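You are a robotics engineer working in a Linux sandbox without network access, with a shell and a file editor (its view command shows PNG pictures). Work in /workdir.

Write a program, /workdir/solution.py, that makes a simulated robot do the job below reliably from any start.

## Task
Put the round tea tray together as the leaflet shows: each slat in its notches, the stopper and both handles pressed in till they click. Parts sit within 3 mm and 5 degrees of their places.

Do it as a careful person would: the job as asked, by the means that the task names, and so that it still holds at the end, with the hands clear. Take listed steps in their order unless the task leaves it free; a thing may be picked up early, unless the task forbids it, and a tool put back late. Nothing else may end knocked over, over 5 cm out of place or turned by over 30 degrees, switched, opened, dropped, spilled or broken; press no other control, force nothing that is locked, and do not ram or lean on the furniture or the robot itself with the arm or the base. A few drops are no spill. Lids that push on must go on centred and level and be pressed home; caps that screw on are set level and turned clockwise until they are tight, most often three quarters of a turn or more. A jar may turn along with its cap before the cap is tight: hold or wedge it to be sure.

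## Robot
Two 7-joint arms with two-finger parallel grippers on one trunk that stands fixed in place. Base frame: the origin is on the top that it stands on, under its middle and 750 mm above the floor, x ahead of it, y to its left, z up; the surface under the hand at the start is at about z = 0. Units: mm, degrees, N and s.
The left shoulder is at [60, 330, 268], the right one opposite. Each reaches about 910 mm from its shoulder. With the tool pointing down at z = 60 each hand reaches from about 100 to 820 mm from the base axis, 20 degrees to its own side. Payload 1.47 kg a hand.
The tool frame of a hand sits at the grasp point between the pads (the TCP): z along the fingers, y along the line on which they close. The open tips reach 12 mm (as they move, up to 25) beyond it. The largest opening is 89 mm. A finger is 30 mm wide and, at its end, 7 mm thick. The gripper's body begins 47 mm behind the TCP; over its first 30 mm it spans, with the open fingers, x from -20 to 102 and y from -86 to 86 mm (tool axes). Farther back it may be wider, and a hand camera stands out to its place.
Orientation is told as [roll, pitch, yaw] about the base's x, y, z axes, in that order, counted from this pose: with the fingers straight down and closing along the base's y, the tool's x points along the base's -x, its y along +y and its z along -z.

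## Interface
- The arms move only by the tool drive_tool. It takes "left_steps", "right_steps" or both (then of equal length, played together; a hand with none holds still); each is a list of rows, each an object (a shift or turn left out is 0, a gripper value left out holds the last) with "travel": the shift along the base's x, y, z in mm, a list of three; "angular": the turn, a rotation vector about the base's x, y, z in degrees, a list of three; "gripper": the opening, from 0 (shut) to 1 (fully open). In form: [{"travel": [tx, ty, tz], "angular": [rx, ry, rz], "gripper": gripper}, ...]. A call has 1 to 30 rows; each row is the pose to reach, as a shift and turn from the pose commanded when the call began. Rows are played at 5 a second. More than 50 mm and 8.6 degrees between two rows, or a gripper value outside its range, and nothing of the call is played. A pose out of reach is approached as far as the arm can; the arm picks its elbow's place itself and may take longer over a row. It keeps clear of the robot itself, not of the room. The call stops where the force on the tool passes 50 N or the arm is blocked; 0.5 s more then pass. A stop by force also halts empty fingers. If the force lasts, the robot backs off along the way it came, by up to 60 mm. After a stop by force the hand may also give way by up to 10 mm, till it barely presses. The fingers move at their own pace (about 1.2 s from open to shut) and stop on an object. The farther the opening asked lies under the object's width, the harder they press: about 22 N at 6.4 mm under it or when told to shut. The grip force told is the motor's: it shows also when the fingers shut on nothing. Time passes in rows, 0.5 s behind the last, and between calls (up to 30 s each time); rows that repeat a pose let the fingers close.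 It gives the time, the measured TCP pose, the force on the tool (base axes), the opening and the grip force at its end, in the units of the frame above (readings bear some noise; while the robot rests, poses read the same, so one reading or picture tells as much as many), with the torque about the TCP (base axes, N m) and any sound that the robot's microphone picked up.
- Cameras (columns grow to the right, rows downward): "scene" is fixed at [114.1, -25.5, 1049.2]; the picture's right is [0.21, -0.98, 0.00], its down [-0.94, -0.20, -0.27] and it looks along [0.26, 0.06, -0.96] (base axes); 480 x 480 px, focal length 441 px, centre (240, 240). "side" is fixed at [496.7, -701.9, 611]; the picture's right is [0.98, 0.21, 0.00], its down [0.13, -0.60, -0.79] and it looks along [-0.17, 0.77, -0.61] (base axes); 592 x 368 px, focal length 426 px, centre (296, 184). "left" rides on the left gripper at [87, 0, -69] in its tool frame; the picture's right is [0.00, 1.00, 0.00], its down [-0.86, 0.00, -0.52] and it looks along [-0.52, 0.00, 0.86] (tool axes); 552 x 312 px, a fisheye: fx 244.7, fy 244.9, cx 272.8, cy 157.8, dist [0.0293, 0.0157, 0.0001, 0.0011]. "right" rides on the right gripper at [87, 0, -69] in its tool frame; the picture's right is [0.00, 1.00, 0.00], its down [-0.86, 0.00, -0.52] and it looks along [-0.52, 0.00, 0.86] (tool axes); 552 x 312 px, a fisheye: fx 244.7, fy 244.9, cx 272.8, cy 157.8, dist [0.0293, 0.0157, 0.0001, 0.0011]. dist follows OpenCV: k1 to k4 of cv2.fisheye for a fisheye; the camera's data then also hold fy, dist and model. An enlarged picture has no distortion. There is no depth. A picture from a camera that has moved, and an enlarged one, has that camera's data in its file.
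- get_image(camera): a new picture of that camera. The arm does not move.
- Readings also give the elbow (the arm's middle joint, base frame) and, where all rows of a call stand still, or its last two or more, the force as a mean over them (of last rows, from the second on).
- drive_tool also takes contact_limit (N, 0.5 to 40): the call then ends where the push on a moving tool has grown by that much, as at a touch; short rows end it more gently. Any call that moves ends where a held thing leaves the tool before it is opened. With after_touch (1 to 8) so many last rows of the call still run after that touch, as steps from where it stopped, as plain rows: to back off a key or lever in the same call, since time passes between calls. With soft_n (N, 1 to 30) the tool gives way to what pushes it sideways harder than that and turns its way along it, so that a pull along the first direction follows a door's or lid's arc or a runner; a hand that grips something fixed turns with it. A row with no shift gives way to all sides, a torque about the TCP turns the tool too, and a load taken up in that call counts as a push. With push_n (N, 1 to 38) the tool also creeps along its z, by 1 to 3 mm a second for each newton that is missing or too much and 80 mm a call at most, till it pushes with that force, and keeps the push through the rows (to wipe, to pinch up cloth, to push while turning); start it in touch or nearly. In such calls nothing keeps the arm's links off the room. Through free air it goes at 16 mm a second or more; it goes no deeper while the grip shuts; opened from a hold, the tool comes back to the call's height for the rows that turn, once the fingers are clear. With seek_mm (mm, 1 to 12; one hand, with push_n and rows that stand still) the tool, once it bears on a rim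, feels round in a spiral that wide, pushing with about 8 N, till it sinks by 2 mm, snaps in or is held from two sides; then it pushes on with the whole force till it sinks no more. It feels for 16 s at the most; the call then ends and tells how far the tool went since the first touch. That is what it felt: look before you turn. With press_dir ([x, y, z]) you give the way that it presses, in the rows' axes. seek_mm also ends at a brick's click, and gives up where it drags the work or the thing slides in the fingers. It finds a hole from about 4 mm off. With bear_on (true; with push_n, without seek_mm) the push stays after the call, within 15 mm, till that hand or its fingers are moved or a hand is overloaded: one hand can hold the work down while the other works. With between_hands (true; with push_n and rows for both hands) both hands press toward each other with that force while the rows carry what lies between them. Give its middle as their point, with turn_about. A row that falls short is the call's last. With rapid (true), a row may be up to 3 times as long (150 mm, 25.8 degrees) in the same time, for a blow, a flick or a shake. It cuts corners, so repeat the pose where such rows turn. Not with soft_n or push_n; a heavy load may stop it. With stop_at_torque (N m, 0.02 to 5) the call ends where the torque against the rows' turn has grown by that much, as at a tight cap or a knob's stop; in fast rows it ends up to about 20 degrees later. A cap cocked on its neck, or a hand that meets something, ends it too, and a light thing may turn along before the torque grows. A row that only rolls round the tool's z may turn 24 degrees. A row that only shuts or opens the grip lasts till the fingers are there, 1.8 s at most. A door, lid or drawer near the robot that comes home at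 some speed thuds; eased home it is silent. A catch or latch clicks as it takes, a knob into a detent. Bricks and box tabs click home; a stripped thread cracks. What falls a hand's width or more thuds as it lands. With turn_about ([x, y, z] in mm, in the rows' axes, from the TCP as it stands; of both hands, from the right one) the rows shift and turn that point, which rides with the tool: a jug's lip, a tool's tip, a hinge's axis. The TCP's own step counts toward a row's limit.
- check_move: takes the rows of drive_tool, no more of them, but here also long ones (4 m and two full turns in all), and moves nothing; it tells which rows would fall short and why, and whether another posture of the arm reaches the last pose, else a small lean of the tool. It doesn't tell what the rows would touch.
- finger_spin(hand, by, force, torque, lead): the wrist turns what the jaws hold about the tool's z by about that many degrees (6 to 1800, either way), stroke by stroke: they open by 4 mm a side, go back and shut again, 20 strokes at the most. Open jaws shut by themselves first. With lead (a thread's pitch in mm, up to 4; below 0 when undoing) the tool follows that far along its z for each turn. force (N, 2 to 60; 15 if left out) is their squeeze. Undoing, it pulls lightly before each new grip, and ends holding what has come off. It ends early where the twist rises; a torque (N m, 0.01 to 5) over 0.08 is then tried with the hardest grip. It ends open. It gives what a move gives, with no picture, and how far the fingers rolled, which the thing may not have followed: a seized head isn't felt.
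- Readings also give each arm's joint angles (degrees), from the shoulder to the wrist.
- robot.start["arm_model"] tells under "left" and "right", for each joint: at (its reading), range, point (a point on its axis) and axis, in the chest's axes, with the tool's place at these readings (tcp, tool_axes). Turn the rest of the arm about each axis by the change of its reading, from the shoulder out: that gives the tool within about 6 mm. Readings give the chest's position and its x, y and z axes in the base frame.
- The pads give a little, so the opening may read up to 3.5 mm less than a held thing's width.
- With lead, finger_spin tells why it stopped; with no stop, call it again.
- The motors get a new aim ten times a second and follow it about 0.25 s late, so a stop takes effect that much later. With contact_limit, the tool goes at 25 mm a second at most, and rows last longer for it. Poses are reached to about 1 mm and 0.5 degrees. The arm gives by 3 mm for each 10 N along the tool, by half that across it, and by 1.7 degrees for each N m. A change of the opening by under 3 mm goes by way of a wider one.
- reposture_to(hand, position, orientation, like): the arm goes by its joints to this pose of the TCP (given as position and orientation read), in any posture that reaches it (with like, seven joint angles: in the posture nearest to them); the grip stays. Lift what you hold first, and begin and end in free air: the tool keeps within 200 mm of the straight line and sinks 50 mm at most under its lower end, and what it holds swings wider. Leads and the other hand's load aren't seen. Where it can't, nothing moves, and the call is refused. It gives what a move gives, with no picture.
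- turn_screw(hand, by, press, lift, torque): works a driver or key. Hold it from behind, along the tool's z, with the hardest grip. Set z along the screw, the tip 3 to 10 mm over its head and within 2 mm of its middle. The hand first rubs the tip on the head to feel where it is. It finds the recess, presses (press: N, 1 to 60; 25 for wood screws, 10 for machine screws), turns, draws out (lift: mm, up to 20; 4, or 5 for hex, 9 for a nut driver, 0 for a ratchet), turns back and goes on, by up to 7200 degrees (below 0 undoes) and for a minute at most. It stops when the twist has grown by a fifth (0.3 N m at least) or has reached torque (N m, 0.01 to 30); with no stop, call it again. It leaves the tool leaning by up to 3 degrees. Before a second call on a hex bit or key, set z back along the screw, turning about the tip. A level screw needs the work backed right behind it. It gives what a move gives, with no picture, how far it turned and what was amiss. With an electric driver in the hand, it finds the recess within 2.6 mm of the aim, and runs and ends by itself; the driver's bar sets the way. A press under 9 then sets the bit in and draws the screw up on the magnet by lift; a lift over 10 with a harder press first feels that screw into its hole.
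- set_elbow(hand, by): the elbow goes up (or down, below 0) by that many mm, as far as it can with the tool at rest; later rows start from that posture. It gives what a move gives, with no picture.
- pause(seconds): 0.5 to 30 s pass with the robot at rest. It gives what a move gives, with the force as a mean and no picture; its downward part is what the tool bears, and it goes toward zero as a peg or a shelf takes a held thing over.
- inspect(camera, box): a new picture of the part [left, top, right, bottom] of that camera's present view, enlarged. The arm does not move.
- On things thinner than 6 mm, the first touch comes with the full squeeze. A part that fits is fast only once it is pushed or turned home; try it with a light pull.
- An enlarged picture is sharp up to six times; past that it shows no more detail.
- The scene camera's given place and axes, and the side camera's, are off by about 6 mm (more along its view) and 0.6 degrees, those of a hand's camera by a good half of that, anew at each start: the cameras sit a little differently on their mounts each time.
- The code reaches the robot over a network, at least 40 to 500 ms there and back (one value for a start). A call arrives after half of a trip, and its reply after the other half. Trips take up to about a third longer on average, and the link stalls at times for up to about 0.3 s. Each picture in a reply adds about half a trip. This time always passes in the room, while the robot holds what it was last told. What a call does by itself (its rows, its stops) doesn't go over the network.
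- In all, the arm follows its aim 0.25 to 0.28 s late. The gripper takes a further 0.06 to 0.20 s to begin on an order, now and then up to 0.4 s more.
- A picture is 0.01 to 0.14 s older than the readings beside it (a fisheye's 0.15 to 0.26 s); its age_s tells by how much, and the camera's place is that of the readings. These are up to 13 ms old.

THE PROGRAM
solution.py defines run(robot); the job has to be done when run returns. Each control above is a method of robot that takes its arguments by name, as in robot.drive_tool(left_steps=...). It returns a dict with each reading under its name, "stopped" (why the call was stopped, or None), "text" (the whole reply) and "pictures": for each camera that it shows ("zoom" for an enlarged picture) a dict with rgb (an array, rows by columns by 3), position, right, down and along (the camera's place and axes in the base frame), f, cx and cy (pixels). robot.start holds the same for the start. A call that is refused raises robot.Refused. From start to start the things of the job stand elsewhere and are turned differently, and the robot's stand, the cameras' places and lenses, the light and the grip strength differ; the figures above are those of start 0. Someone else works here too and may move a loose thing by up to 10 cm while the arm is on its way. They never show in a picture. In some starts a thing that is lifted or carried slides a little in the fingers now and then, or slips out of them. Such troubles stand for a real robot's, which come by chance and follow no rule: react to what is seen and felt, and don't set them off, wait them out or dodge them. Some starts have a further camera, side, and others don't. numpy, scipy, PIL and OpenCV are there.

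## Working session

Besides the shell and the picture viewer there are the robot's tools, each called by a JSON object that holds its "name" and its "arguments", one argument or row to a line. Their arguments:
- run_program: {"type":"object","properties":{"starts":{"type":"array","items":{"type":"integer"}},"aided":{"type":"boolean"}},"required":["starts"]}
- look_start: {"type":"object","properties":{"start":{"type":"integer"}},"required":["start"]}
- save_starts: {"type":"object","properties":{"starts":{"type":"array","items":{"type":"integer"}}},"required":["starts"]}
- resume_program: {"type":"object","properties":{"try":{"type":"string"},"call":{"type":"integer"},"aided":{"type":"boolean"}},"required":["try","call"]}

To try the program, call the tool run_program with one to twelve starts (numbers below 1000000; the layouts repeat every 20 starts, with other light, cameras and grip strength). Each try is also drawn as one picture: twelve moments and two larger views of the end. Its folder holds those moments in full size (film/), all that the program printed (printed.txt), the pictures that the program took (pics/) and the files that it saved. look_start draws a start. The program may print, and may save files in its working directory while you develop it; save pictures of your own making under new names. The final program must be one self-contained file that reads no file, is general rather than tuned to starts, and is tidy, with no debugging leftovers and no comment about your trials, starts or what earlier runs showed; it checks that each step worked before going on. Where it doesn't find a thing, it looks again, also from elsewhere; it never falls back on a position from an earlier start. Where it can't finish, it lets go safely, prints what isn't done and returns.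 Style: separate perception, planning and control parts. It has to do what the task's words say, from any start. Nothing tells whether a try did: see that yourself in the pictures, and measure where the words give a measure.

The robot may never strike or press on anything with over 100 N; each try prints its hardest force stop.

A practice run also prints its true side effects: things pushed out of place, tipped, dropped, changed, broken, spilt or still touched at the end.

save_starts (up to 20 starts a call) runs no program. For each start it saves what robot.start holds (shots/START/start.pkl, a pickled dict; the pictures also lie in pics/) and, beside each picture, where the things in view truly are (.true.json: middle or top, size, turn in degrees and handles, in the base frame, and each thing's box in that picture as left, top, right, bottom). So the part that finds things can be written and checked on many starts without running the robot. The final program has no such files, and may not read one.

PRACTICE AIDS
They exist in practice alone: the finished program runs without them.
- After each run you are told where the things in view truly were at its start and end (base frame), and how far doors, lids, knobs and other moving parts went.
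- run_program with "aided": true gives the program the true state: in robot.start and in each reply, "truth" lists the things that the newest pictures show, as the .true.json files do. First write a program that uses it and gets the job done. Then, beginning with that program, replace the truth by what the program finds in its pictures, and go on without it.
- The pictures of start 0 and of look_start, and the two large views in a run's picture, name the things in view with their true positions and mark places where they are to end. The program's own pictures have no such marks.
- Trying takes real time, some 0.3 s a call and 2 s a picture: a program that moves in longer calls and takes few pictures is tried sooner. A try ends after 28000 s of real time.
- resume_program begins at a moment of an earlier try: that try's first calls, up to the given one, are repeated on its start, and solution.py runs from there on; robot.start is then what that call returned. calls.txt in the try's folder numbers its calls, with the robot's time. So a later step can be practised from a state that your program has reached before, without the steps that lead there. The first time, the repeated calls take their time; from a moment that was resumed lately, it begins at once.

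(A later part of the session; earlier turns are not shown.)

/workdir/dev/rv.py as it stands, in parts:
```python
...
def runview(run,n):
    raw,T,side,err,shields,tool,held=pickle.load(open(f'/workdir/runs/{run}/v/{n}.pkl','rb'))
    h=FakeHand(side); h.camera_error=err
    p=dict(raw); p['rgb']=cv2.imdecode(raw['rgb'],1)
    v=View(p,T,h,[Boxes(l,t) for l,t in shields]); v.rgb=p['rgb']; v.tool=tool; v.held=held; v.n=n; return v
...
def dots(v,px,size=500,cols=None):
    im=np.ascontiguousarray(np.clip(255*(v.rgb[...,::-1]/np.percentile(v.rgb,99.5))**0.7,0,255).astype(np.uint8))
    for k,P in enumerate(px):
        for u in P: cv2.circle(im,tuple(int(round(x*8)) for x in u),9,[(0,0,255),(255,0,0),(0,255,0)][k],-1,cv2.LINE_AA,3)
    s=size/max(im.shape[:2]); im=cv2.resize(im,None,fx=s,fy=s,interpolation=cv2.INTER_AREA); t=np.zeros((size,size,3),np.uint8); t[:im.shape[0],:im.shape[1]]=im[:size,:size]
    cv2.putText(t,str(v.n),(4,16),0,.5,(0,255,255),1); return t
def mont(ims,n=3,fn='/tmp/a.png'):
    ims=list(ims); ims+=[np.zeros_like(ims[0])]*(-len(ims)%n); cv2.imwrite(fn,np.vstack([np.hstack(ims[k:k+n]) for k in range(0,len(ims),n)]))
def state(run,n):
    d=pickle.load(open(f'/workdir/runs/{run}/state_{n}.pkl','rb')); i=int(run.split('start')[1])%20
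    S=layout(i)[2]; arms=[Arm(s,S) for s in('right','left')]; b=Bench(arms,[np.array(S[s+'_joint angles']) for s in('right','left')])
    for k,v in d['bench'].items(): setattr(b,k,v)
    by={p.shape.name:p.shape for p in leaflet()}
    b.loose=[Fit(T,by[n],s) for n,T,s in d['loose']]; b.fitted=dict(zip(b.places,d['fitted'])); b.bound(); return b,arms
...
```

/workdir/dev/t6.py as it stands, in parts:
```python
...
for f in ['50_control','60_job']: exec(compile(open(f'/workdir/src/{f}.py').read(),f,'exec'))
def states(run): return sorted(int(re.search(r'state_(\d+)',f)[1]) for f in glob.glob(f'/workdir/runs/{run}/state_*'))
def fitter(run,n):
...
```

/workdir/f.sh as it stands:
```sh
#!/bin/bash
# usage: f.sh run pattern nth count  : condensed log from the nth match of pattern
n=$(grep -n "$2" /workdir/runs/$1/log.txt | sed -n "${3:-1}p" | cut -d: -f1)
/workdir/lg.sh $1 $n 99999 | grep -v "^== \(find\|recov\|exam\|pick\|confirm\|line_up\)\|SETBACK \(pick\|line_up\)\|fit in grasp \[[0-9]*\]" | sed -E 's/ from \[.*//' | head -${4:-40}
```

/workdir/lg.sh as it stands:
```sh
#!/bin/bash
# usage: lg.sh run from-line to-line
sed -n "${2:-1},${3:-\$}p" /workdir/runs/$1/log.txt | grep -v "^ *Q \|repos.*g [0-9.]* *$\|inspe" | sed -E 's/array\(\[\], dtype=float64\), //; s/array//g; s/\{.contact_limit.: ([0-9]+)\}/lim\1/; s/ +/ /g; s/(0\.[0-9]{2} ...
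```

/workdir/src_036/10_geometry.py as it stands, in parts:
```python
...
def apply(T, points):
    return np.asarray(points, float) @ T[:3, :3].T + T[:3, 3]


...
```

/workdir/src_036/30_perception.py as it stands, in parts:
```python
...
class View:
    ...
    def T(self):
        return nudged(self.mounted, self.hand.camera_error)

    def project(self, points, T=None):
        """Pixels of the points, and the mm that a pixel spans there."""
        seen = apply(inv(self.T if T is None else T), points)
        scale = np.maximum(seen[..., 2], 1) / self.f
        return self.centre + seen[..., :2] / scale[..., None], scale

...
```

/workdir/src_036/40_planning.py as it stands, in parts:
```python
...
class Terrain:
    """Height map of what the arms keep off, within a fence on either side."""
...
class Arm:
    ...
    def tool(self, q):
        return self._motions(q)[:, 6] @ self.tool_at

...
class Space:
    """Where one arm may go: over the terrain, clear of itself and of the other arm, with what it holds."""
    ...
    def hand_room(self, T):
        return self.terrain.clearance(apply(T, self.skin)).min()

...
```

```bash
cd /workdir; grep -n "TEXT" runs/037_start781/log.txt | cut -c1-330; ./f.sh 037_start781 "== fill bearer" 1 120 | cut -c1-170
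```

```text
211:      TEXT heard: click, click | stops so far: 1, the hardest at 50 N | stopped (right hand): the force on the tool passed its limit at 50 N (the readings are from after the stop); the commanded pose is now the measured one
221:      TEXT heard: click, click | stops so far: 2, the hardest at 50 N | stopped (right hand): the force on the tool passed its limit at 50 N (the readings are from after the stop); the commanded pose is now the measured one
229:      TEXT heard: click, click | stops so far: 3, the hardest at 50 N | stopped (right hand): the force on the tool passed its limit at 50 N (the readings are from after the stop); the commanded pose is now the measured one
235:      TEXT stops so far: 4, the hardest at 50 N | stopped (right hand): the force on the tool passed its limit at 50 N (the readings are from after the stop); the commanded pose is now the measured one
== fill bearer[0. 26.3 22.]
 m_part [109, 111] bearer [416.5 -227.4 12.8] yaw 90.0 pitch 0.1 roll 0.4 s 0.83 l 589
== fetch bearer[416.5 -227.4 12.8]
 #112 r (2, 0.19) -> [439.7, -275.1, 135.9] F [-0.3, -0.4, 0.1] o 16.5 
 #115 r (2, 0.19) -> [378.3, -367.5, 571.8] F [0.1, -0.2, -0.2] o 16.5 
 #118 repos r -> [421.4, -242.0, 171.5] F [-0.5, -2.8, 2.4] o 16.5 stopped : the force on the tool passed its limit at 50 N (the readings are from after the stop) {'heard
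 TEXT heard: click, click | stops so far: 1, the hardest at 50 N | stopped (right hand): the force on the tool passed its limit at 50 N (the readings are from after the s
 #119 r (2, 0.19) -> [421.4, -242.0, 171.5] F [-0.9, -3.3, 2.0] o 16.5 {'stops so far': '1, the hardest at 50 N'}
 #120 repos r -> [421.1, -242.6, 200.2] F [0.1, -0.3, -0.4] o 16.5 {'stops so far': '1, the hardest at 50 N'}
 #121 repos r -> [456.1, -585.6, 421.3] F [-0.9, -0.1, -0.3] o 16.5 {'stops so far': '1, the hardest at 50 N'}
 #122 repos r -> [417.2, -241.8, 199.9] F [0.1, 1.1, 0.0] o 16.5 {'stops so far': '1, the hardest at 50 N'}
 #123 repos r -> [422.3, -239.2, 171.0] F [-2.0, -1.3, 3.1] o 16.5 stopped : the force on the tool passed its limit at 50 N (the readings are from after the stop) {'heard
 TEXT heard: click, click | stops so far: 2, the hardest at 50 N | stopped (right hand): the force on the tool passed its limit at 50 N (the readings are from after the s
 #124 r (2, 0.19) -> [422.3, -239.2, 171.0] F [-0.3, -1.2, 3.7] o 16.5 {'stops so far': '2, the hardest at 50 N'}
 #125 repos r -> [421.0, -238.6, 239.7] F [0.5, 2.0, 0.2] o 16.5 {'stops so far': '2, the hardest at 50 N'}
 #126 repos r -> [417.0, -242.2, 240.0] F [-0.5, -0.2, 0.1] o 16.5 {'stops so far': '2, the hardest at 50 N'}
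 #127 repos r -> [436.8, -236.2, 169.7] F [-0.9, -1.5, 3.2] o 17.0 stopped : the force on the tool passed its limit at 50 N (the readings are from after the stop) {'heard
 TEXT heard: click, click | stops so far: 3, the hardest at 50 N | stopped (right hand): the force on the tool passed its limit at 50 N (the readings are from after the s
 #128 r (2, 0.19) -> [437.6, -236.6, 170.8] F [-0.6, -2.6, 5.0] o 17.0 {'stops so far': '3, the hardest at 50 N'}
 #129 repos r -> [283.5, -303.8, 113.5] F [-0.7, -0.6, 0.2] o 17.0 {'heard': 'click, click, click, click', 'stops so far': '3, the hardest at 50 N'}
 #130 repos r -> [398.8, -257.3, 89.8] F [-0.2, 0.1, 0.1] o 17.0 stopped : the force on the tool passed its limit at 50 N (the readings are from after the stop) {'stops s
 TEXT stops so far: 4, the hardest at 50 N | stopped (right hand): the force on the tool passed its limit at 50 N (the readings are from after the stop); the commanded po
== make_room bearer[416.5 -227.4 12.8]
== slide bearer[416.5 -227.4 12.8]
 #131 r (2, 0.0) -> [398.7, -257.3, 89.9] F [-0.6, -0.1, 0.2] o 0.1 {'stops so far': '4, the hardest at 50 N'}
 #132 repos r -> [353.5, -472.5, 98.3] F [-0.7, -0.2, 0.2] o 0.1 {'stops so far': '4, the hardest at 50 N'}
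 #133 repos r -> [393.7, -229.8, 88.2] F [-0.8, 0.1, 0.6] o 0.1 {'stops so far': '4, the hardest at 50 N'}
 #134 check r (4, [0., -0., -54.4]) -> [393.7, -229.8, 88.2] F [-0.8, 0.1, 0.6] o 0.1 {'every row is in reach': ''}
 #135 r (6, [0., -0., -39.4]) lim3 -> [394.6, -232.1, 49.7] F [-0.1, 0.7, -0.4] o 0.1 {'stops so far': '4, the hardest at 50 N'}
 #136 r (14, [0., 0., -15.]) lim3 -> [393.9, -231.8, 44.0] F [0.1, 0.8, -0.2] o 0.1 row 7 : TOUCH {'stops so far': '4, the hardest at 50 N'}
 #137 r (5, [0., 0., 50.]) -> [393.0, -231.8, 94.2] F [0.6, -0.4, 0.3] o 0.1 {'stops so far': '4, the hardest at 50 N'}
 #138 r (2, 0.0) -> [393.0, -231.7, 94.1] F [-0.3, 0.3, 0.1] o 0.1 {'stops so far': '4, the hardest at 50 N'}
 #139 repos r -> [335.0, -500.7, 105.5] F [-0.6, -0.2, 0.2] o 0.1 {'stops so far': '4, the hardest at 50 N'}
 #140 repos r -> [396.0, -229.4, 92.6] F [1.0, -0.3, 0.3] o 0.1 {'stops so far': '4, the hardest at 50 N'}
 #141 check r (4, [-0., -0., -54.4]) -> [396.0, -229.4, 92.6] F [1.0, -0.3, 0.3] o 0.1 {'every row is in reach': ''}
 #142 r (6, [-0., -0., -39.4]) lim3 -> [395.9, -230.2, 90.8] F [-0.7, 0.2, 0.0] o 0.1 row 2 : TOUCH {'stops so far': '4, the hardest at 50 N'}
 #143 r (5, [0., 0., 50.]) -> [395.6, -229.3, 140.5] F [-0.2, -0.4, -0.1] o 0.1 {'stops so far': '4, the hardest at 50 N'}
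 #144 r (2, 0.0) -> [395.6, -229.2, 140.4] F [0.0, -0.4, -0.2] o 0.1 {'stops so far': '4, the hardest at 50 N'}
 #145 repos r -> [395.5, -229.1, 239.8] F [0.1, -0.3, -0.7] o 0.1 {'stops so far': '4, the hardest at 50 N'}
 #146 repos r -> [394.1, -275.2, 239.5] F [-0.6, -0.2, -0.6] o 0.1 {'stops so far': '4, the hardest at 50 N'}
 #147 repos r -> [393.7, -274.4, 87.5] F [-0.1, 1.1, 0.1] o 0.1 {'stops so far': '4, the hardest at 50 N'}
 #148 check r (4, [0., 0., -54.4]) -> [393.7, -274.4, 87.5] F [-0.1, 1.1, 0.1] o 0.1 {'every row is in reach': ''}
 #149 r (6, [0., 0., -39.4]) lim3 -> [394.7, -275.1, 50.2] F [0.3, -0.6, 0.0] o 0.1 {'stops so far': '4, the hardest at 50 N'}
 #150 r (14, [0., 0., -15.]) lim3 -> [394.2, -275.2, 47.8] F [0.4, -0.6, -0.2] o 0.1 row 4 : TOUCH {'stops so far': '4, the hardest at 50 N'}
 #151 r (5, [0., 0., 50.]) -> [393.4, -276.9, 96.1] F [0.1, -0.5, 0.3] o 0.1 {'stops so far': '4, the hardest at 50 N'}
 #152 l (2, 0.0) -> [309.8, 330.1, 337.7] F [-0.9, 0.2, -0.3] o 0.0 {'stops so far': '4, the hardest at 50 N'}
 #153 repos r -> [329.7, -419.8, 397.9] F [0.0, 0.2, -0.4] o 0.1 {'stops so far': '4, the hardest at 50 N'}
 #154 repos l -> [387.8, -227.9, 320.0] F [-0.3, 0.1, 0.6] o 0.0 {'stops so far': '4, the hardest at 50 N'}
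 #155 repos l -> [388.0, -227.7, 91.9] F [-1.0, 0.0, -0.4] o 0.0 {'stops so far': '4, the hardest at 50 N'}
 #156 check l (4, [0., -0., -54.4]) -> [388.0, -227.7, 91.9] F [-1.0, 0.0, -0.4] o 0.0 {'every row is in reach': ''}
 #157 l (6, [0., -0., -39.4]) lim3 -> [388.0, -227.3, 52.7] F [-1.0, -0.7, 0.7] o 0.0 {'stops so far': '4, the hardest at 50 N'}
 #158 l (14, [0., 0., -15.]) lim3 -> [387.4, -227.3, 40.4] F [-0.3, -0.6, -0.2] o 0.0 row 14 : TOUCH {'stops so far': '4, the hardest at 50 N'}
 #159 l (10, [21., 0., 0.]) lim4 -> [393.1, -227.7, 41.8] F [0.2, 0.7, 2.6] o 0.0 row 5 : TOUCH {'stops so far': '4, the hardest at 50 N'}
 #160 l (2, [-3., -0., 0.]) -> [390.3, -227.7, 41.5] F [0.2, -0.3, 0.6] o 0.0 {'stops so far': '4, the hardest at 50 N'}
 #161 l (5, [0., 0., 50.]) -> [391.6, -226.9, 90.6] F [-0.5, 0.7, 0.2] o 0.0 {'stops so far': '4, the hardest at 50 N'}
 SETBACK fetch Setback it lay too close to something to be gripped
 #162 repos l -> [391.7, -226.9, 319.3] F [0.7, -0.4, 0.5] o 0.0 {'stops so far': '4, the hardest at 50 N'}
 #163 repos l -> [310.5, 330.3, 338.4] F [-0.3, -0.6, 0.9] o 0.0 {'stops so far': '4, the hardest at 50 N'}
 #164 repos r -> [318.0, -198.4, 169.8] F [0.4, -0.1, 0.1] o 0.1 {'stops so far': '4, the hardest at 50 N'}
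 #165 repos r -> [317.8, -198.1, 154.7] F [-0.2, -0.2, 0.2] o 0.1 {'stops so far': '4, the hardest at 50 N'}
 #167 repos r -> [317.1, -216.1, 155.0] F [-0.6, -0.3, -0.9] o 0.1 {'stops so far': '4, the hardest at 50 N'}
 m_part [166, 168] bearer [302.4 -206.1 20.3] yaw 0.2 pitch 0.5 roll -0.7 s 0.70 l 700
== fetch bearer[302.4 -206.1 20.3]
 #169 r (2, 0.19) -> [317.3, -215.9, 155.1] F [0.2, 0.1, 0.2] o 16.7 {'stops so far': '4, the hardest at 50 N'}
 #170 repos r -> [301.8, -204.8, 88.7] F [-0.2, -0.3, 0.2] o 16.7 {'stops so far': '4, the hardest at 50 N'}
 #171 check r (4, [0.4, -0.6, -46.3]) -> [301.8, -204.8, 88.7] F [-0.2, -0.3, 0.2] o 16.7 {'every row is in reach': ''}
== grasp right T [302.2 -205.8 42.8] yaw 0.2 pitch 0.5 roll 179.3 grip (8, 0.0, [0., 0., 22.6]) bearer[302.4 -206.1 20.3]
 fit in grasp [166, 168, 172] bearer [302.2 -206. 20.1] yaw 0.3 pitch 0.5 roll -0.9 s 0.65 l 668
 #173 r (5, [0.1, -0.3, -32.4]) lim5 -> [301.2, -205.3, 56.0] F [0.3, -0.3, -0.6] o 16.7 {'stops so far': '4, the hardest at 50 N'}
 #174 r (11, [0.1, -0.2, -14.]) lim3 -> [302.5, -205.4, 42.3] F [-0.4, 0.2, 0.3] o 16.7 {'stops so far': '4, the hardest at 50 N'}
 #175 r (2, 0.0) -> [302.6, -205.4, 42.3] F [-0.6, -0.3, -0.6] o 8.1 {'stops so far': '4, the hardest at 50 N'}
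 #176 r (8, [0., 0., 9.]) lim8 -> [300.5, -206.1, 51.2] F [0.3, 0.4, 0.5] o 8.1 {'stops so far': '4, the hardest at 50 N'}
 #177 r (8, [0., 0., 48.4]) lim8 -> [301.8, -206.4, 99.7] F [0.6, 0.3, -0.4] o 8.1 {'stops so far': '4, the hardest at 50 N'}
== secure
 #178 repos r -> [302.6, 25.2, 97.7] F [-1.0, 0.4, -0.4] o 8.1 {'stops so far': '4, the hardest at 50 N'}
 m_held [179] bearer [301.8 25.9 76.3] yaw -0.7 pitch 0.7 roll -0.1 s 0.66 l 321
 check_held [] bearer [301.7 25.7 75.5] yaw -0.6 pitch 0.1 roll 0.1 s 0.63 l 344
 held [-0.8 -0.3 22.2] yaw 0.3 pitch -0.0 roll 180.0 8
 m_tub [179] [302.1 -0.4 0.1] yaw 0.0 pitch 0.0 roll -0.0 s 0.66 l 603
== insert right bearer[0. 26.3 22.] [302.7 25.6 44.2] yaw 0.3 pitch 0.0 roll 180.0
 #180 r (2, [0.5, -0.3, -0.5]) -> [302.4, 25.4, 97.6] F [0.0, -0.3, 0.3] o 8.1 {'stops so far': '4, the hardest at 50 N'}
 #181 r (8, [0., 0., -37.5]) lim4 -> [303.8, 26.0, 72.8] F [0.6, 0.5, 0.2] o 8.1 row 7 : TOUCH {'stops so far': '4, the hardest at 50 N'}
 SETBACK insert Setback it met something above its place
 #182 r (4, [0., 0., 22.4]) lim8 -> [303.1, 26.7, 95.5] F [-0.3, -0.1, 0.4] o 8.1 {'stops so far': '4, the hardest at 50 N'}
== secure
 #183 repos r -> [302.7, 25.1, 98.1] F [-0.1, 0.6, 0.9] o 8.1 {'stops so far': '4, the hardest at 50 N'}
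 m_held [184] bearer [302. 25.9 77.3] yaw -0.2 pitch 0.4 roll -0.1 s 0.69 l 327
 check_held [] bearer [301.9 25.8 75.9] yaw -0.1 pitch 0.1 roll 0.1 s 0.65 l 345
 held [-0.8 -0.5 22.2] yaw 0.4 pitch -0.0 roll 180.0 8
 m_tub [184] [301.9 -0.2 0.2] yaw 0.1 pitch 0.0 roll -0.0 s 0.66 l 606
== insert right bearer[0. 26.3 22.] [302.7 25.5 44.3] yaw 0.4 pitch 0.0 roll 180.0
 #185 r (2, [0., -0.1, -0.1]) -> [302.8, 25.4, 98.2] F [0.1, 0.0, 0.3] o 8.1 {'stops so far': '4, the hardest at 50 N'}
 #186 r (8, [0., 0., -37.8]) lim4 -> [303.2, 25.6, 59.1] F [0.6, 0.2, 0.2] o 8.1 {'stops so far': '4, the hardest at 50 N'}
 #187 r (22, [0., 0., -20.]) lim6 -> [303.3, 25.8, 44.2] F [-0.6, 0.1, 0.6] o 8.1 row 21 : TOUCH {'stops so far': '4, the hardest at 50 N'}
 #188 r (2, 0.19) -> [303.1, 25.7, 44.2] F [-0.3, -1.0, -0.2] o 17.2 {'stops so far': '4, the hardest at 50 N'}
 #189 r (6, [-0., 0., 25.]) lim6 -> [303.0, 25.6, 69.6] F [0.2, -1.2, 0.8] o 17.2 {'stops so far': '4, the hardest at 50 N'}
 #190 r (3, [0., 0., 35.]) -> [302.0, 25.8, 104.0] F [-0.9, 0.1, 0.4] o 17.2 {'stops so far': '4, the hardest at 50 N'}
== secure
 #192 repos r -> [300.5, 27.5, 178.9] F [-0.6, -0.1, 0.2] o 17.2 {'stops so far': '4, the hardest at 50 N'}
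 m_tub [191, 193] [302. -0.4 0.1] yaw 0.2 pitch 0.0 roll -0.0 s 0.68 l 578
 m_tub [191, 193] [302. -0.4 0.1] yaw 0.2 pitch 0.0 roll -0.0 s 0.68 l 578
 m_fitted [191, 193] bearer [302.3 25.4 21.8] yaw 0.1 pitch -1.4 roll -0.0 s 0.56 l 750
== fill bearer[0. -26.3 22.]
 #194 repos r -> [389.6, -225.8, 240.1] F [-0.6, 0.1, 0.1] o 17.2 {'stops so far': '4, the hardest at 50 N'}
 #195 repos r -> [390.7, -225.7, 144.9] F [0.2, -0.1, -0.1] o 17.2 {'stops so far': '4, the hardest at 50 N'}
 #197 repos r -> [442.6, -274.6, 138.2] F [0.1, 0.4, 0.4] o 17.2 {'stops so far': '4, the hardest at 50 N'}
 m_part [196, 198] None
== survey
 #199 repos r -> [442.3, -274.7, 320.0] F [-0.1, 0.5, -0.6] o 17.2 {'stops so far': '4, the hardest at 50 N'}
 #200 repos r -> [384.4, -129.5, 348.7] F [0.0, 0.6, 1.1] o 17.2 {'stops so far': '4, the hardest at 50 N'}
 #202 repos r -> [438.6, -330.2, 343.4] F [1.0, -0.4, 0.8] o 17.2 {'stops so far': '4, the hardest at 50 N'}
 #204 repos r -> [338.1, -330.0, 358.2] F [-0.3, 0.3, 0.1] o 17.2 {'stops so far': '4, the hardest at 50 N'}
 #206 repos r -> [310.2, -330.0, 338.2] F [0.4, -0.5, -0.3] o 17.2 {'stops so far': '4, the hardest at 50 N'}
 #207 repos l -> [385.3, 129.8, 349.1] F [-0.2, -0.6, 0.4] o 0.0 {'stops so far': '4, the hardest at 50 N'}
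 #209 repos l -> [439.4, 330.7, 343.7] F [0.1, 0.2, -0.6] o 0.0 {'stops so far': '4, the hardest at 50 N'}
 #211 repos l -> [337.8, 329.8, 358.4] F [-1.1, 0.8, 0.0] o 0.0 {'stops so far': '4, the hardest at 50 N'}
 spot_parts [201, 203, 205, 208, 210, 212] long pale slat [315.1 288.1 20.8] yaw 0.2 pitch -0.0 roll 2.6 s 0.95 l 581
 spot_parts [201, 203, 205, 208, 210, 212] longest dark slat [316.7 229.8 21.8] yaw 0.0 pitch 0.0 roll 0.7 s 0.90 l 503
 spot_parts [201, 203, 205, 208, 210, 212] short dark slat [316. 200.6 21.] yaw -0.0 pitch -0.1 roll -0.7 s 0.89 l 478
 spot_parts [201, 203, 205, 208, 210, 212] long pale slat [438.6 324.6 8.2] yaw 1.3 pitch -0.2 roll 4.4 s 0.88 l 477
```

```bash
cd /workdir; sed -n 33,333p src/40_planning.py; ls runs/037_start781 | head -20; sed -n 195,212p runs/037_start781/log.txt | cut -c1-260
```

```text
    CORNER = np.array([-250, -800])

    def __init__(self, fence, heights=None):
        self.fence = fence
        self.heights = np.zeros((1150, 1600), np.float32) if heights is None else heights

    def _cells(self, points):
        cells = np.rint(points[..., :2] - self.CORNER).astype(int)
        return np.clip(cells, 0, np.array(self.heights.shape) - 1)

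    def plus(self, clouds, margin):
        """This terrain with point clouds added, each grown sideways by margin."""
        heights = self.heights.copy()
        disc = cv2.getStructuringElement(cv2.MORPH_ELLIPSE, (2 * margin + 1,) * 2)
        for points in filter(len, clouds):
            cells = self._cells(points)
            low, high = np.maximum(cells.min(0) - margin, 0), cells.max(0) + margin + 1
            window = heights[low[0]:high[0], low[1]:high[1]]
            patch = np.zeros_like(window)
            np.maximum.at(patch, tuple((cells - low).T), points[:, 2])
            np.maximum(window, cv2.dilate(patch, disc), out=window)
        return Terrain(self.fence, heights)

    def at_least(self, height, beyond=-250):
        """This terrain, raised to a height everywhere or from some x on."""
        heights = self.heights.copy()
        rows = heights[int(beyond - self.CORNER[0]):]
        np.maximum(rows, height, out=rows)
        return Terrain(self.fence, heights)

    def filled(self, width):
        """This terrain without its hollows that are narrower than width."""
        return Terrain(self.fence, cv2.morphologyEx(self.heights, cv2.MORPH_CLOSE, np.ones((width, width), np.uint8)))

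    def clearance(self, points):
        cells = self._cells(points)
        above = points[..., 2] - self.heights[cells[..., 0], cells[..., 1]]
        return np.minimum(above, np.minimum(points[..., 1] - self.fence[0], self.fence[1] - points[..., 1]))


def column(centre, radius, height):
    """Points over the top of an upright cylinder."""
    return np.vstack([ring(r, height, int(3 * r) + 1, centre) for r in np.arange(radius, 0, -2.0)])


POST, POST_RADIUS = np.array([30, 0]), 60       # the robot's trunk
JOINT_LEVERS = np.array([1, 1, 0.8, 0.8, 0.5, 0.5, 0.2])


class Arm:
    """Kinematics and outer form of one arm; q holds any number of postures."""

    LIMITS = np.array([(-158, 158), (-105, 105), (-158, 158), (15, 177), (-158, 158), (18, 160), (-156, 156)])
    HAND_BALLS = ((0, 0, -210, 45), (0, 0, -150, 55), (0, 0, -90, 58), (88, 0, -82, 28), (0, 0, -20, 35))

    def __init__(self, side, start):
        model = start["arm_model"][side]
        chest = pose(start["chest position"], np.array(start["chest axes"]).T)
        self.at = np.array(model["at"])
        self.points = apply(chest, model["point"])
        self.axes = unit(np.array(model["axis"]) @ chest[:3, :3].T)
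        x, _, z = model["tool_axes"]
        self.tool_at = chest @ pose(model["tcp"], frame_from(x=x, z=z))
        self.shoulder = self.points[0]
        self.barred = np.empty((0, 7))      # postures that the arm did not get to
        self.twists = np.zeros((7, 4, 4))
        for twist, axis, point in zip(self.twists, self.axes, self.points):
            twist[:3, :3] = np.cross(np.eye(3), axis)
            twist[:3, 3] = -np.cross(axis, point)
        self._shape_links()

    def _shape_links(self):
        """Fills the links with balls. The upper arm bulges inward, and the forearm and the wrist outward."""
        shoulder, _, upper, elbow, wrist, _, flange = self.points
        _, lift, _, bend, along, nod, roll = self.axes * self.axes[0, 2]
        knee, back = wrist - 255 * along, unit(flange - self.tool_at[:3, 3])
        tubes = ((1, shoulder, upper, 56), (1, shoulder + 70 * lift, (shoulder + upper) / 2 + 30 * lift, 52),
                 (2, elbow + 15 * bend, elbow - 68 * bend, 52), (3, elbow - 68 * bend, knee - 72 * bend, 52),
                 (3, knee - 72 * bend, knee, 52), (4, knee, wrist, 50),
                 (4, wrist - 90 * along - 45 * nod, wrist - 68 * nod, 42), (5, wrist, flange, 48),
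                 (5, flange + 45 * back, flange + 110 * back, 45))
        balls = [(0, *(shoulder - z * Z), 66) for z in range(0, 260, 50)]
        for link, a, b, radius in tubes:
            balls += [(link, *p, radius) for p in np.linspace(a, b, int(np.linalg.norm(b - a) / 48) + 2)]
        balls += [(6, *apply(self.tool_at, ball[:3]), ball[3]) for ball in self.HAND_BALLS]
        balls = np.array(balls)
        self.ball_links, self.ball_centres, self.radii = balls[:, 0].astype(int), balls[:, 1:4], balls[:, 4]
        self.link_balls = (self.ball_links < 6) & (np.linalg.norm(self.ball_centres - shoulder, axis=1) > 100) \
            & (self.ball_links > 0)
        self.berths = self.radii + 32 * (self.ball_links == 0) + 12 * (self.ball_links == 1)
        base = self.ball_links == 0
        self.opposite = self.ball_centres[base] * (1, -1, 1), self.berths[base], np.zeros(base.sum(), bool)

    def _motions(self, q):
        turn = np.radians(np.atleast_2d(q) - self.at)[..., None, None]
        motions = np.eye(4) + np.sin(turn) * self.twists + (1 - np.cos(turn)) * (self.twists @ self.twists)
        for joint in range(1, 7):
            motions[:, joint] = motions[:, joint - 1] @ motions[:, joint]
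        return motions

    def tool(self, q):
        return self._motions(q)[:, 6] @ self.tool_at

    def balls(self, q):
        motions = self._motions(q)[:, self.ball_links]
        return np.einsum("nbij,bj->nbi", motions[..., :3, :3], self.ball_centres) + motions[..., :3, 3]

    def obstacle(self, q, load=None):
        """The arm in posture q as balls: their centres, their radii and which are on the hand or its load."""
        carried = np.empty((0, 3)) if load is None else apply(self.tool(q)[0], load[::len(load) // 12 + 1])
        return (np.vstack([self.balls(q)[0], carried]), np.r_[self.berths, np.full(len(carried), 20)],
                np.r_[self.ball_links == 6, np.ones(len(carried), bool)])

    def room(self, q, obstacle):
        """The least distance of the links that move from another arm."""
        moving = self.link_balls | (self.ball_links == 6)
        centres, radii, _ = obstacle
        return (np.linalg.norm(self.balls(q)[0, moving, None] - centres, axis=2) - self.radii[moving, None] - radii).min()

    def solve(self, T, q, rounds, hold_elbow=False):
        """Postures that reach T by the least joint motion from q, and which of them are usable."""
        q = np.array(q, float, ndmin=2)
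        for _ in range(rounds):
            motions = self._motions(q)
            tool = motions[:, 6] @ self.tool_at
            turn = Rotation.from_matrix(T[:3, :3] @ tool[:, :3, :3].transpose(0, 2, 1)).as_rotvec()
            miss = np.hstack([(T[:3, 3] - tool[:, :3, 3]) / 200, turn])
            if np.abs(miss).max() < 5e-4:
                break
            axes = np.einsum("njab,jb->nja", motions[..., :3, :3], self.axes)
            points = np.einsum("njab,jb->nja", motions[..., :3, :3], self.points) + motions[..., :3, 3]
            J = np.concatenate([np.cross(axes, tool[:, None, :3, 3] - points) / 200, axes], axis=2)
            J[:, 2] *= not hold_elbow
            step = (J @ np.linalg.solve(J.transpose(0, 2, 1) @ J + 1e-3 * np.eye(6), miss[..., None]))[..., 0]
            q += np.degrees(step / np.maximum(np.abs(step).max(1, keepdims=True) / 0.5, 1))
        q = (q + 180) % 360 - 180
        return q, (np.abs(miss).max(1) < 3e-3) & ((q > self.LIMITS[:, 0]) & (q < self.LIMITS[:, 1])).all(1)

    def follow(self, q, T):
        """The postures on the straight way from q to T, or None."""
        start, path = self.tool(q)[0], [q]
        distance, angle = gap(start, T)
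        count = int(max(distance / 12, angle / 5)) + 1
        for share in np.arange(1, count + 1) / count:
            reached, usable = self.solve(blend(start, T, share), path[-1], 8)
            if not usable[0] or np.abs(reached[0] - path[-1]).max() > 20:
                return None
            path.append(reached[0])

    def raised(self, q, height):
        """Posture q with the tool lifted straight to that height, or None if it is there already."""
        T = self.tool(q)[0]
        goal = shifted(T, (height - T[2, 3]) * Z)
        q = self.solve(goal, q, 15)[0][0]
        return q if T[2, 3] < height - 10 and gap(self.tool(q)[0], goal)[0] < 3 else None

    def postures(self, T):
        """Usable postures for a tool pose, the easiest first."""
        facing = heading(apply(T, (0, 0, -280)) - self.shoulder) * np.sign(self.axes[0, 2])
        seeds = np.array([(facing - 0.6 * swing, -10, swing, 115, twist, 75, 0)
                          for swing in (0, 25, -25, 50, -50) for twist in (0, 75, -75)])
        tools = self.tool(seeds)
        roll = np.degrees(np.arctan2(tools[:, :3, 1] @ T[:3, 0], tools[:, :3, 0] @ T[:3, 0]))
        seeds[:, 6] = roll * np.sign(self.axes[6] @ self.tool_at[:3, 2])
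        q, usable = self.solve(T, seeds, 20, hold_elbow=True)
        q = q[usable & (np.abs(q[:, None] - self.barred).max(2) > 6).all(1)]
        q = q[np.unique(np.rint(q / 10), axis=0, return_index=True)[1]]
        return q[np.argsort(self.strain(q))]

    def strain(self, q):
        middle, span = self.LIMITS.mean(1), np.ptp(self.LIMITS, axis=1) / 2
        return (q[..., 2] / 50) ** 2 + (q[..., 4] / 120) ** 2 + 2 * (((q - middle) / span) ** 8).sum(-1)


class Space:
    """Where one arm may go: over the terrain, clear of itself and of the other arm, with what it holds."""

    AROUND = np.vstack([ring(1, 0, 10), ring(0.7, -0.7, 6), -Z])

    def __init__(self, arm, terrain, opening, load=None, other=None, hands_meet=False):
        self.arm, self.terrain, self.other, self.hands_meet = arm, terrain, other, hands_meet
        self.skin = gripper_skin(round(opening))
        if load is not None:
            self.skin = np.vstack([self.skin, load])

    def clearances(self, q, wrist_berth=18):
        """For each posture, the room left at many places on the arm: first over the terrain, then off the robot.
        Only in straight moves does the robot let its wrist come close to its shoulder."""
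        arm = self.arm
        tools, balls = arm.tool(q), arm.balls(q)
        links = balls[:, arm.link_balls, None] + arm.radii[arm.link_balls, None, None] * self.AROUND
        hand = self.skin @ tools[:, :3, :3].transpose(0, 2, 1) + tools[:, None, :3, 3]
        rooms = [self.terrain.clearance(hand), self.terrain.clearance(links.reshape(len(tools), -1, 3)) - 3]
        outer, inner, berths = arm.ball_links >= 4, arm.ball_links <= 1, arm.radii + wrist_berth * (arm.ball_links == 4)
        rooms.append(self._between(balls[:, outer], berths[outer], balls[:, inner], berths[inner]).min(2))
        rooms.append(np.linalg.norm(balls[..., :2] - POST, axis=2) - arm.radii - POST_RADIUS + 15)
        centres, radii, on_hand = self.other or arm.opposite
        room = self._between(balls, arm.radii, centres[None], radii) - 10
        if self.hands_meet:
            room[:, np.outer(arm.ball_links == 6, on_hand)] = np.inf
        else:
            rooms.append(self._between(hand[:, ::-1][:, :200:4], np.zeros(50), centres[None], radii).min(2))
        return np.hstack(rooms + [room.min(2)])

    @staticmethod
    def _between(a, a_radii, b, b_radii):
        return np.linalg.norm(a[:, :, None] - b[:, None], axis=3) - a_radii[:, None] - b_radii

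    def hand_room(self, T):
        return self.terrain.clearance(apply(T, self.skin)).min()

    def posture(self, T, margin, near=None, then=()):
        """A clear posture at T from which the tool can go straight on through further poses, or None."""
        if self.hand_room(T) < margin:
            return None
        options = self.arm.postures(T)
        if near is not None and len(options):
            options = options[np.argsort(self.arm.strain(options) + np.abs(options - near).max(1) / 100)]
        for q in options:
            if self.clearances(q).min() >= margin and self.runs(q, then):
                return q
        return None

    def runs(self, q, poses):
        """Whether the arm's links stay clear while the tool goes straight through the poses."""
        for T in poses:
            path = self.arm.follow(q, T)
            if path is None or self.clearances(path, 0)[:, len(self.skin):].min() < 0:
                return False
            q = path[-1]
        return True

    def route(self, start, goal, margin=20.0):
        """Postures that lead from start to goal by straight joint moves, or None."""
        needed = np.minimum(self.clearances(np.array([start, goal])).min(0) - 3, margin)

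        def clear(a, b):
            steps = np.linspace(a, b, int(np.abs(b - a).max() / 2.5) + 2)
            return all((self.clearances(steps[k::4]) >= needed).all() for k in range(min(4, len(steps))))

        for vias in itertools.chain(self._detours(start, goal), self._searched(start, goal, clear)):
            stops = [start, *vias, goal]
            if all(clear(a, b) for a, b in zip(stops, stops[1:])):
                return [q for a, b in zip(stops, stops[1:]) for q in self._hops(a, b)]
        return None

    def _detours(self, start, goal):
        """Yields the stops of some plain ways, on which the tool is raised."""
        yield []
        for height in (110, 170, 240, 320):
            over = [self.arm.raised(q, height) for q in (start, (start + goal) / 2, goal)]
            for vias in ([over[1]], [over[0]], [over[2]], [over[0], over[2]]):
                if all(q is not None for q in vias):
                    yield vias
        chance = np.random.default_rng(0)
        for spread in np.linspace(10, 50, 80):
            via = np.clip((start + goal) / 2 + spread * chance.normal(size=7), *self.arm.LIMITS.T)
            yield [via]
            yield [q for q in (self.arm.raised(start, 200), via, self.arm.raised(goal, 200)) if q is not None]

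    def _searched(self, start, goal, clear):
        """Yields the stops of a way found by growing trees of clear moves from both ends till they meet."""
        def grown(paths, aim):
            path = min(paths, key=lambda path: np.linalg.norm((path[-1] - aim) * JOINT_LEVERS))
            steps = np.linspace(path[-1], aim, int(np.abs(aim - path[-1]).max() / 12) + 2)
            for a, b in zip(steps, steps[1:]):
                if not clear(a, b):
                    break
                path = path + [b]
                paths.append(path)
            return path

        chance, trees = np.random.default_rng(0), ([[start]], [[goal]])
        for turn in range(1600):
            own, other = trees[turn % 2], trees[1 - turn % 2]
            middle = own[chance.integers(len(own))][-1] if turn % 4 < 2 else start + chance.random(7) * (goal - start)
            ends = [grown(own, np.clip(middle + 20 * chance.normal(size=7), *self.arm.LIMITS.T))]
            ends.insert(1 - turn % 2, grown(other, ends[0][-1]))
            if np.allclose(ends[0][-1], ends[1][-1]):
                rest, stops = ends[0][1:] + ends[1][::-1], [start]
                while rest:
                    farthest = next((k for k in range(len(rest) - 1, 0, -1) if clear(stops[-1], rest[k])), 0)
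                    stops, rest = stops + [rest[farthest]], rest[farthest + 1:]
                yield stops[1:-1]

    def _hops(self, a, b):
        """A joint move, split so that the robot has no cause to seek a way of its own, which would not heed the room:
        the tool keeps near the straight line, and a hop ends wherever the arm passes close by the robot itself."""
        steps, over_terrain = np.linspace(a, b, 13), len(self.skin) + self.arm.link_balls.sum() * len(self.AROUND)
        places, room = self.arm.tool(steps)[:, :3, 3], self.clearances(steps)[:, over_terrain:]
        stray = np.linalg.norm(places - np.linspace(places[0], places[-1], 13), axis=1).max()
        passing = room[:, room.min(0) < np.minimum(room[[0, -1]].min(0) - 3, 50)]
        if stray > 140 or places[:, 2].min() < places[[0, -1], 2].min() - 30:
            via = steps[6]
        elif passing.size and np.abs(b - a).max() > 15:
            via = steps[passing.min(1).argmin().clip(2, 10)]
        else:
            return [b]
        return self._hops(a, via) + self._hops(via, b)
calls.txt
film
film.png
fits.pkl
log.txt
pics
printed.txt
solution.py
state_106.pkl
state_193.pkl
state_285.pkl
state_310.pkl
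state_334.pkl
state_363.pkl
state_387.pkl
state_411.pkl
state_442.pkl
state_481.pkl
state_512.pkl
state_61.pkl
  #111 t=158 inspe r  {'box': [209, 17, 373, 222]}  
 measure_part [109, 111] bearer [ 416.5 -227.4   12.8] yaw 90.0 pitch 0.1 roll 0.4 s 0.83 l 589 1.1s
== fetch bearer[ 416.5 -227.4   12.8]  [real 283 cpu 19]
== pick bearer[ 416.5 -227.4   12.8]  [real 283 cpu 19]
  #112 t=162 drive r (2, array([], dtype=float64), 0.19101123595505617)  -> [439.7, -275.1, 135.9] F [-0.3, -0.4, 0.1] o 16.5 g 0.0  
  #113 t=164 repos r   -> [439.6, -276.2, 200.0] F [0.6, -0.7, -0.5] o 16.5 g 0.0  
      Q r [  2  -4   0 137  17  54  55] [  2 -10  -1 132  15  65  58] dev 0  took 2.3 cpu 1.3 other [  0 -45   0 136   0  89   0]
  #114 t=170 repos r   -> [378.4, -367.4, 571.5] F [-0.4, -0.4, -0.2] o 16.5 g 0.0  
      Q r [  1 -10  -1 132  15  65  58] [ -3 -57 -19 133  45  59  54] dev 187 [  12  -31  -40  105 -133  -66 -133] took 6.5 cpu 0.0 other [  0 -45   0 136   0  89   0]
  #115 t=171 drive r (2, array([], dtype=float64), 0.19101123595505617)  -> [378.3, -367.5, 571.8] F [0.1, -0.2, -0.2] o 16.5 g 0.1  
  #116 t=175 repos r   -> [590.9, -471.7, 538.1] F [0.0, 0.9, 0.3] o 16.5 g 0.0  
      Q r [  12  -31  -40  105 -133  -66 -133] [ 23 -26 -33 120 -66  18 -17] dev 2  took 3.2 cpu 0.2 other [  0 -45   0 136   0  89   0]
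  #117 t=178 repos r   -> [417.1, -242.8, 200.2] F [-1.2, -0.2, -0.3] o 16.5 g 0.0  
      Q r [ 20 -25 -31 120 -65  17 -17] [ 14 -18   0 140   0  58 103] dev 1  took 3.2 cpu 0.0 other [  0 -45   0 136   0  89   0]
  #118 t=179 repos r   -> [421.4, -242.0, 171.5] F [-0.5, -2.8, 2.4] o 16.5 g 0.1 stopped : the force on the tool passed its limit at 50 N (the readings are from after the stop) {'heard': 'click, click', 'stops so far': '1, the hardest at 50 N', 'stopped (righ
      Q r [ 13 -17   1 139   0  59 104] [ 14  -5   0 148   0  37 103] dev 16 [ 13 -14   1 142   0  53 104] took 1.0 cpu 0.0 other [  0 -45   0 136   0  89   0]
      TEXT heard: click, click | stops so far: 1, the hardest at 50 N | stopped (right hand): the force on the tool passed its limit at 50 N (the readings are from after the stop); the commanded pose is now the measured one
  #119 t=180 drive r (2, array([], dtype=float64), 0.19101123595505617)  -> [421.4, -242.0, 171.5] F [-0.9, -3.3, 2.0] o 16.5 g 0.1  {'stops so far': '1, the hardest at 50 N'}
```

```bash
cd /workdir/dev; cat > t11.py <<'E'
from rv import *
import glob,sys
def states(run): return sorted(int(re.search(r'state_(\d+)',f)[1]) for f in glob.glob(f'/workdir/runs/{run}/state_*'))
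ims=[]
for run in sys.argv[1:]:
    b,arms=state(run,states(run)[0]); H=b.fixed.heights; c=Terrain.CORNER; t=b.tub[:2,3]
    x0,y0=int(t[0]+50-c[0]),int(t[1]-350-c[1]); h=H[x0:x0+330,y0:y0+450][::-1,::-1]
    im=cv2.applyColorMap(np.uint8(np.clip(h*255/300,0,255)),cv2.COLORMAP_TURBO)
    for p in b.tall[::3]:
        u,v=449-int(p[1]-c[1]-y0),329-int(p[0]-c[0]-x0)
        if 0<=u<450 and 0<=v<330: im[v,u]=0
    cv2.putText(im,run,(4,16),0,.5,(255,255,255),1); ims.append(im)
mont(ims,3)
E
python t11.py 037_start781 037_start783 037_start788 037_start791 037_start796 034_start721 037_start787 037_start789 037_start795
```

```text
(no output)
```

View /tmp/a.png

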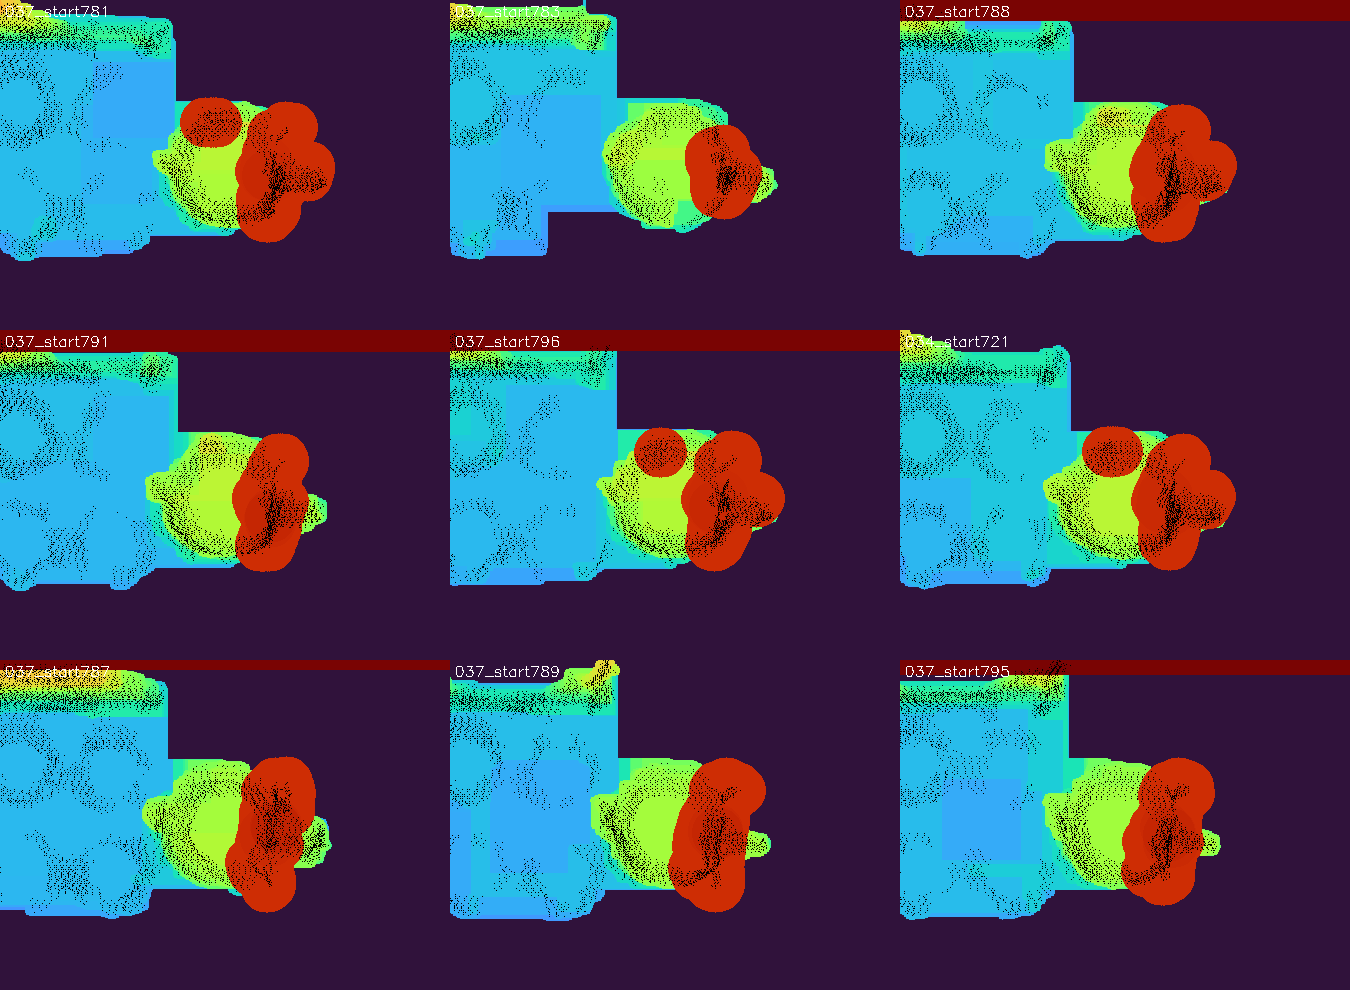

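```bash
cd /workdir/dev; sed -n 1,58p ../src/20_shapes.py; cat > t12.py <<'E'
from rv import *
run='037_start781'; b,arms=state(run,106)
q=np.array([14,-5,0,148,0,37,103.]); T=arms[0].tool(q)[0]; print(T.round(2))
sp=Space(arms[0],b.fixed,16.5); P=apply(T,sp.skin); print(sp.hand_room(T), P[P[:,0]>470].min(0),P[P[:,0]>470].max(0))
t=b.tall; k=(t[:,0]>440)&(t[:,0]<560)&(t[:,1]<-200); print(np.percentile(t[k],[0,1,50,99,100],axis=0).round())
log=open(f'/workdir/runs/{run}/log.txt').read()
ims=[]
for n in (5,12,19,109,111):
    try: v=runview(run,n)
    except Exception as e: print(n,e); continue
    ims.append(dots(v,[v.project(t[k][::4])[0], v.project(P[P[:,0]>470][::3])[0]],450))
mont(ims,3)
E
ls ../runs/037_start781/v | sort -n | head -20 | tr '\n' ' '; python t12.py
```

```text
# ======================================================================
# Shapes: the gripper, the tub and the parts, with the ways to hold them
# ======================================================================

FULL_OPENING = 89.0
HALF_FINGER = 15.5
CAMERA_MOUNT = pose((86.7, 0, -69.2), frame_from(x=Y, z=(-0.5177, 0, 0.8556)))


def tip_reach(opening):
    """How far the finger tips stand beyond the TCP."""
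    return np.sqrt(55.0 ** 2 - (opening / 2 - 9) ** 2) - 30.2


def gripper_boxes(opening):
    """The gripper in its tool frame; the first four boxes are the fingers."""
    y, tip, x = opening / 2, tip_reach(opening), HALF_FINGER
    fingers = [(-x, x, s * y, s * (y + 7), tip - 40, tip) for s in (1, -1)]
    fingers += [(-9, 9, s * (y + 7), s * (y + 13.5), tip - 40, tip - 10.5) for s in (1, -1)]
    linkage = [(-x, x, s * max(y - 8, 0), s * (y + 19), tip - 56, tip - 38) for s in (1, -1)]
    linkage += [(-x, x, -52 - 0.38 * opening, 52 + 0.38 * opening, -85, tip - 54)]
    body = [(-22, 30, -52, 52, -80, -46), (-38, 38, -52, 52, -175, -78), (-57, -33, -16, 16, -119, -80),
            (70, 110, -14, 14, -98, -62), (30, 85, -14, 14, -125, -80), (-38, 38, -38, 38, -250, -175)]
    return Boxes(fingers + linkage + body)


@lru_cache(maxsize=64)
def gripper_skin(opening):
    """Points on the gripper, dense on the fingers."""
    limits = gripper_boxes(opening).limits
    return np.vstack([Boxes(limits[:4]).surface(4), Boxes(limits[4:7]).surface(12), Boxes(limits[7:]).surface(22)])


def tint(red=0.0, yellow=0.0, light=0.0):
    """Weights on log R, G, B that measure red over green, green over blue, and brightness."""
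    return np.array([red, yellow - red, -yellow], np.float32) + np.float32(light / 3)


LIGHT = tint(light=1)
# A finish is the tint by which it stands out, and the range of its red against its yellow.
PALE, DARK = (tint(0.3, 0.8, 0.18), (-9, 0.055)), (tint(1, -0.2, 0.06), (0.035, 0.6))
BRASS, RED = (tint(0, 0.7, 0.12), (-9, 0.07)), (tint(0.6, -0.2, 0), (0.45, 9))


def block(x0, x1, y0, y1, z0, z1):
    return np.array(list(itertools.product((x0, x1), (y0, y1), (z0, z1))), float)


def turned(*profile, x=0.0):
    """Corners of an upright round piece with the given (radius, height) rings."""
    return np.vstack([ring(radius, z, 24, (x, 0)) for radius, z in profile])


@dataclass(eq=False)
class Grip:
    T: np.ndarray       # the tool in the part's frame
    width: float
    cost: float
4.pkl 6.pkl 8.pkl 10.pkl 12.pkl 14.pkl 16.pkl 18.pkl 20.pkl 23.pkl 25.pkl 27.pkl 29.pkl 31.pkl 33.pkl 35.pkl 37.pkl 39.pkl 42.pkl 44.pkl [[   0.02   -1.      0.    419.78]
 [  -1.     -0.02    0.   -240.46]
 [  -0.     -0.     -1.     90.89]
 [   0.      0.      0.      1.  ]]
66.10231462354314 [ 471.11 -277.55  120.1 ] [ 478.12 -201.56  265.9 ]
[[ 488. -227.   72.]
 [ 489. -226.   80.]
 [ 499. -213.  138.]
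 [ 515. -201.  208.]
 [ 516. -200.  208.]]
5 [Errno 2] No such file or directory: '/workdir/runs/037_start781/v/5.pkl'
19 [Errno 2] No such file or directory: '/workdir/runs/037_start781/v/19.pkl'
```

```bash
cd /workdir; ls runs/037_start781/film | tr '\n' ' '; sed -n 112,131p runs/037_start781/calls.txt | cut -c1-250; ls runs/037_start781/pics | head -60 | tr '\n' ' '
```

```text
00_0s.png 01_39s.png 02_64s.png 03_112s.png 04_159s.png 05_204s.png 06_285s.png 07_355s.png 08_495s.png 09_683s.png 10_757s.png 11_845s.png 112 161.5 s drive_tool
113 163.8 s reposture_to
114 170.3 s reposture_to
115 171.4 s drive_tool
116 174.6 s reposture_to
117 177.8 s reposture_to
118 178.8 s reposture_to
119 180.1 s drive_tool
120 181.7 s reposture_to
121 184.1 s reposture_to
122 187.7 s reposture_to
123 188.8 s reposture_to
124 190.1 s drive_tool
125 191.2 s reposture_to
126 195.5 s reposture_to
127 196.8 s reposture_to
128 198.7 s drive_tool
129 204.4 s reposture_to
130 205.8 s reposture_to
131 207.5 s drive_tool
000_left.json 000_left.png 000_right.json 000_right.png 000_scene.json 000_scene.png 000_side.json 000_side.png 005_zoom.json 005_zoom.png 007_zoom.json 007_zoom.png 009_zoom.json 009_zoom.png 011_zoom.json 011_zoom.png 014_zoom.json 014_zoom.png 016_zoom.json 016_zoom.png 018_zoom.json 018_zoom.png 020_zoom.json 020_zoom.png 023_zoom.json 023_zoom.png 026_zoom.json 026_zoom.png 028_zoom.json 028_zoom.png 031_zoom.json 031_zoom.png 033_zoom.json 033_zoom.png 035_zoom.json 035_zoom.png 038_zoom.json 038_zoom.png 040_zoom.json 040_zoom.png 042_zoom.json 042_zoom.png 044_zoom.json 044_zoom.png 048_zoom.json 048_zoom.png 051_zoom.json 051_zoom.png 053_zoom.json 053_zoom.png 056_zoom.json 056_zoom.png 058_zoom.json 058_zoom.png 062_zoom.json 062_zoom.png 064_zoom.json 064_zoom.png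 067_zoom.json 067_zoom.png 
```

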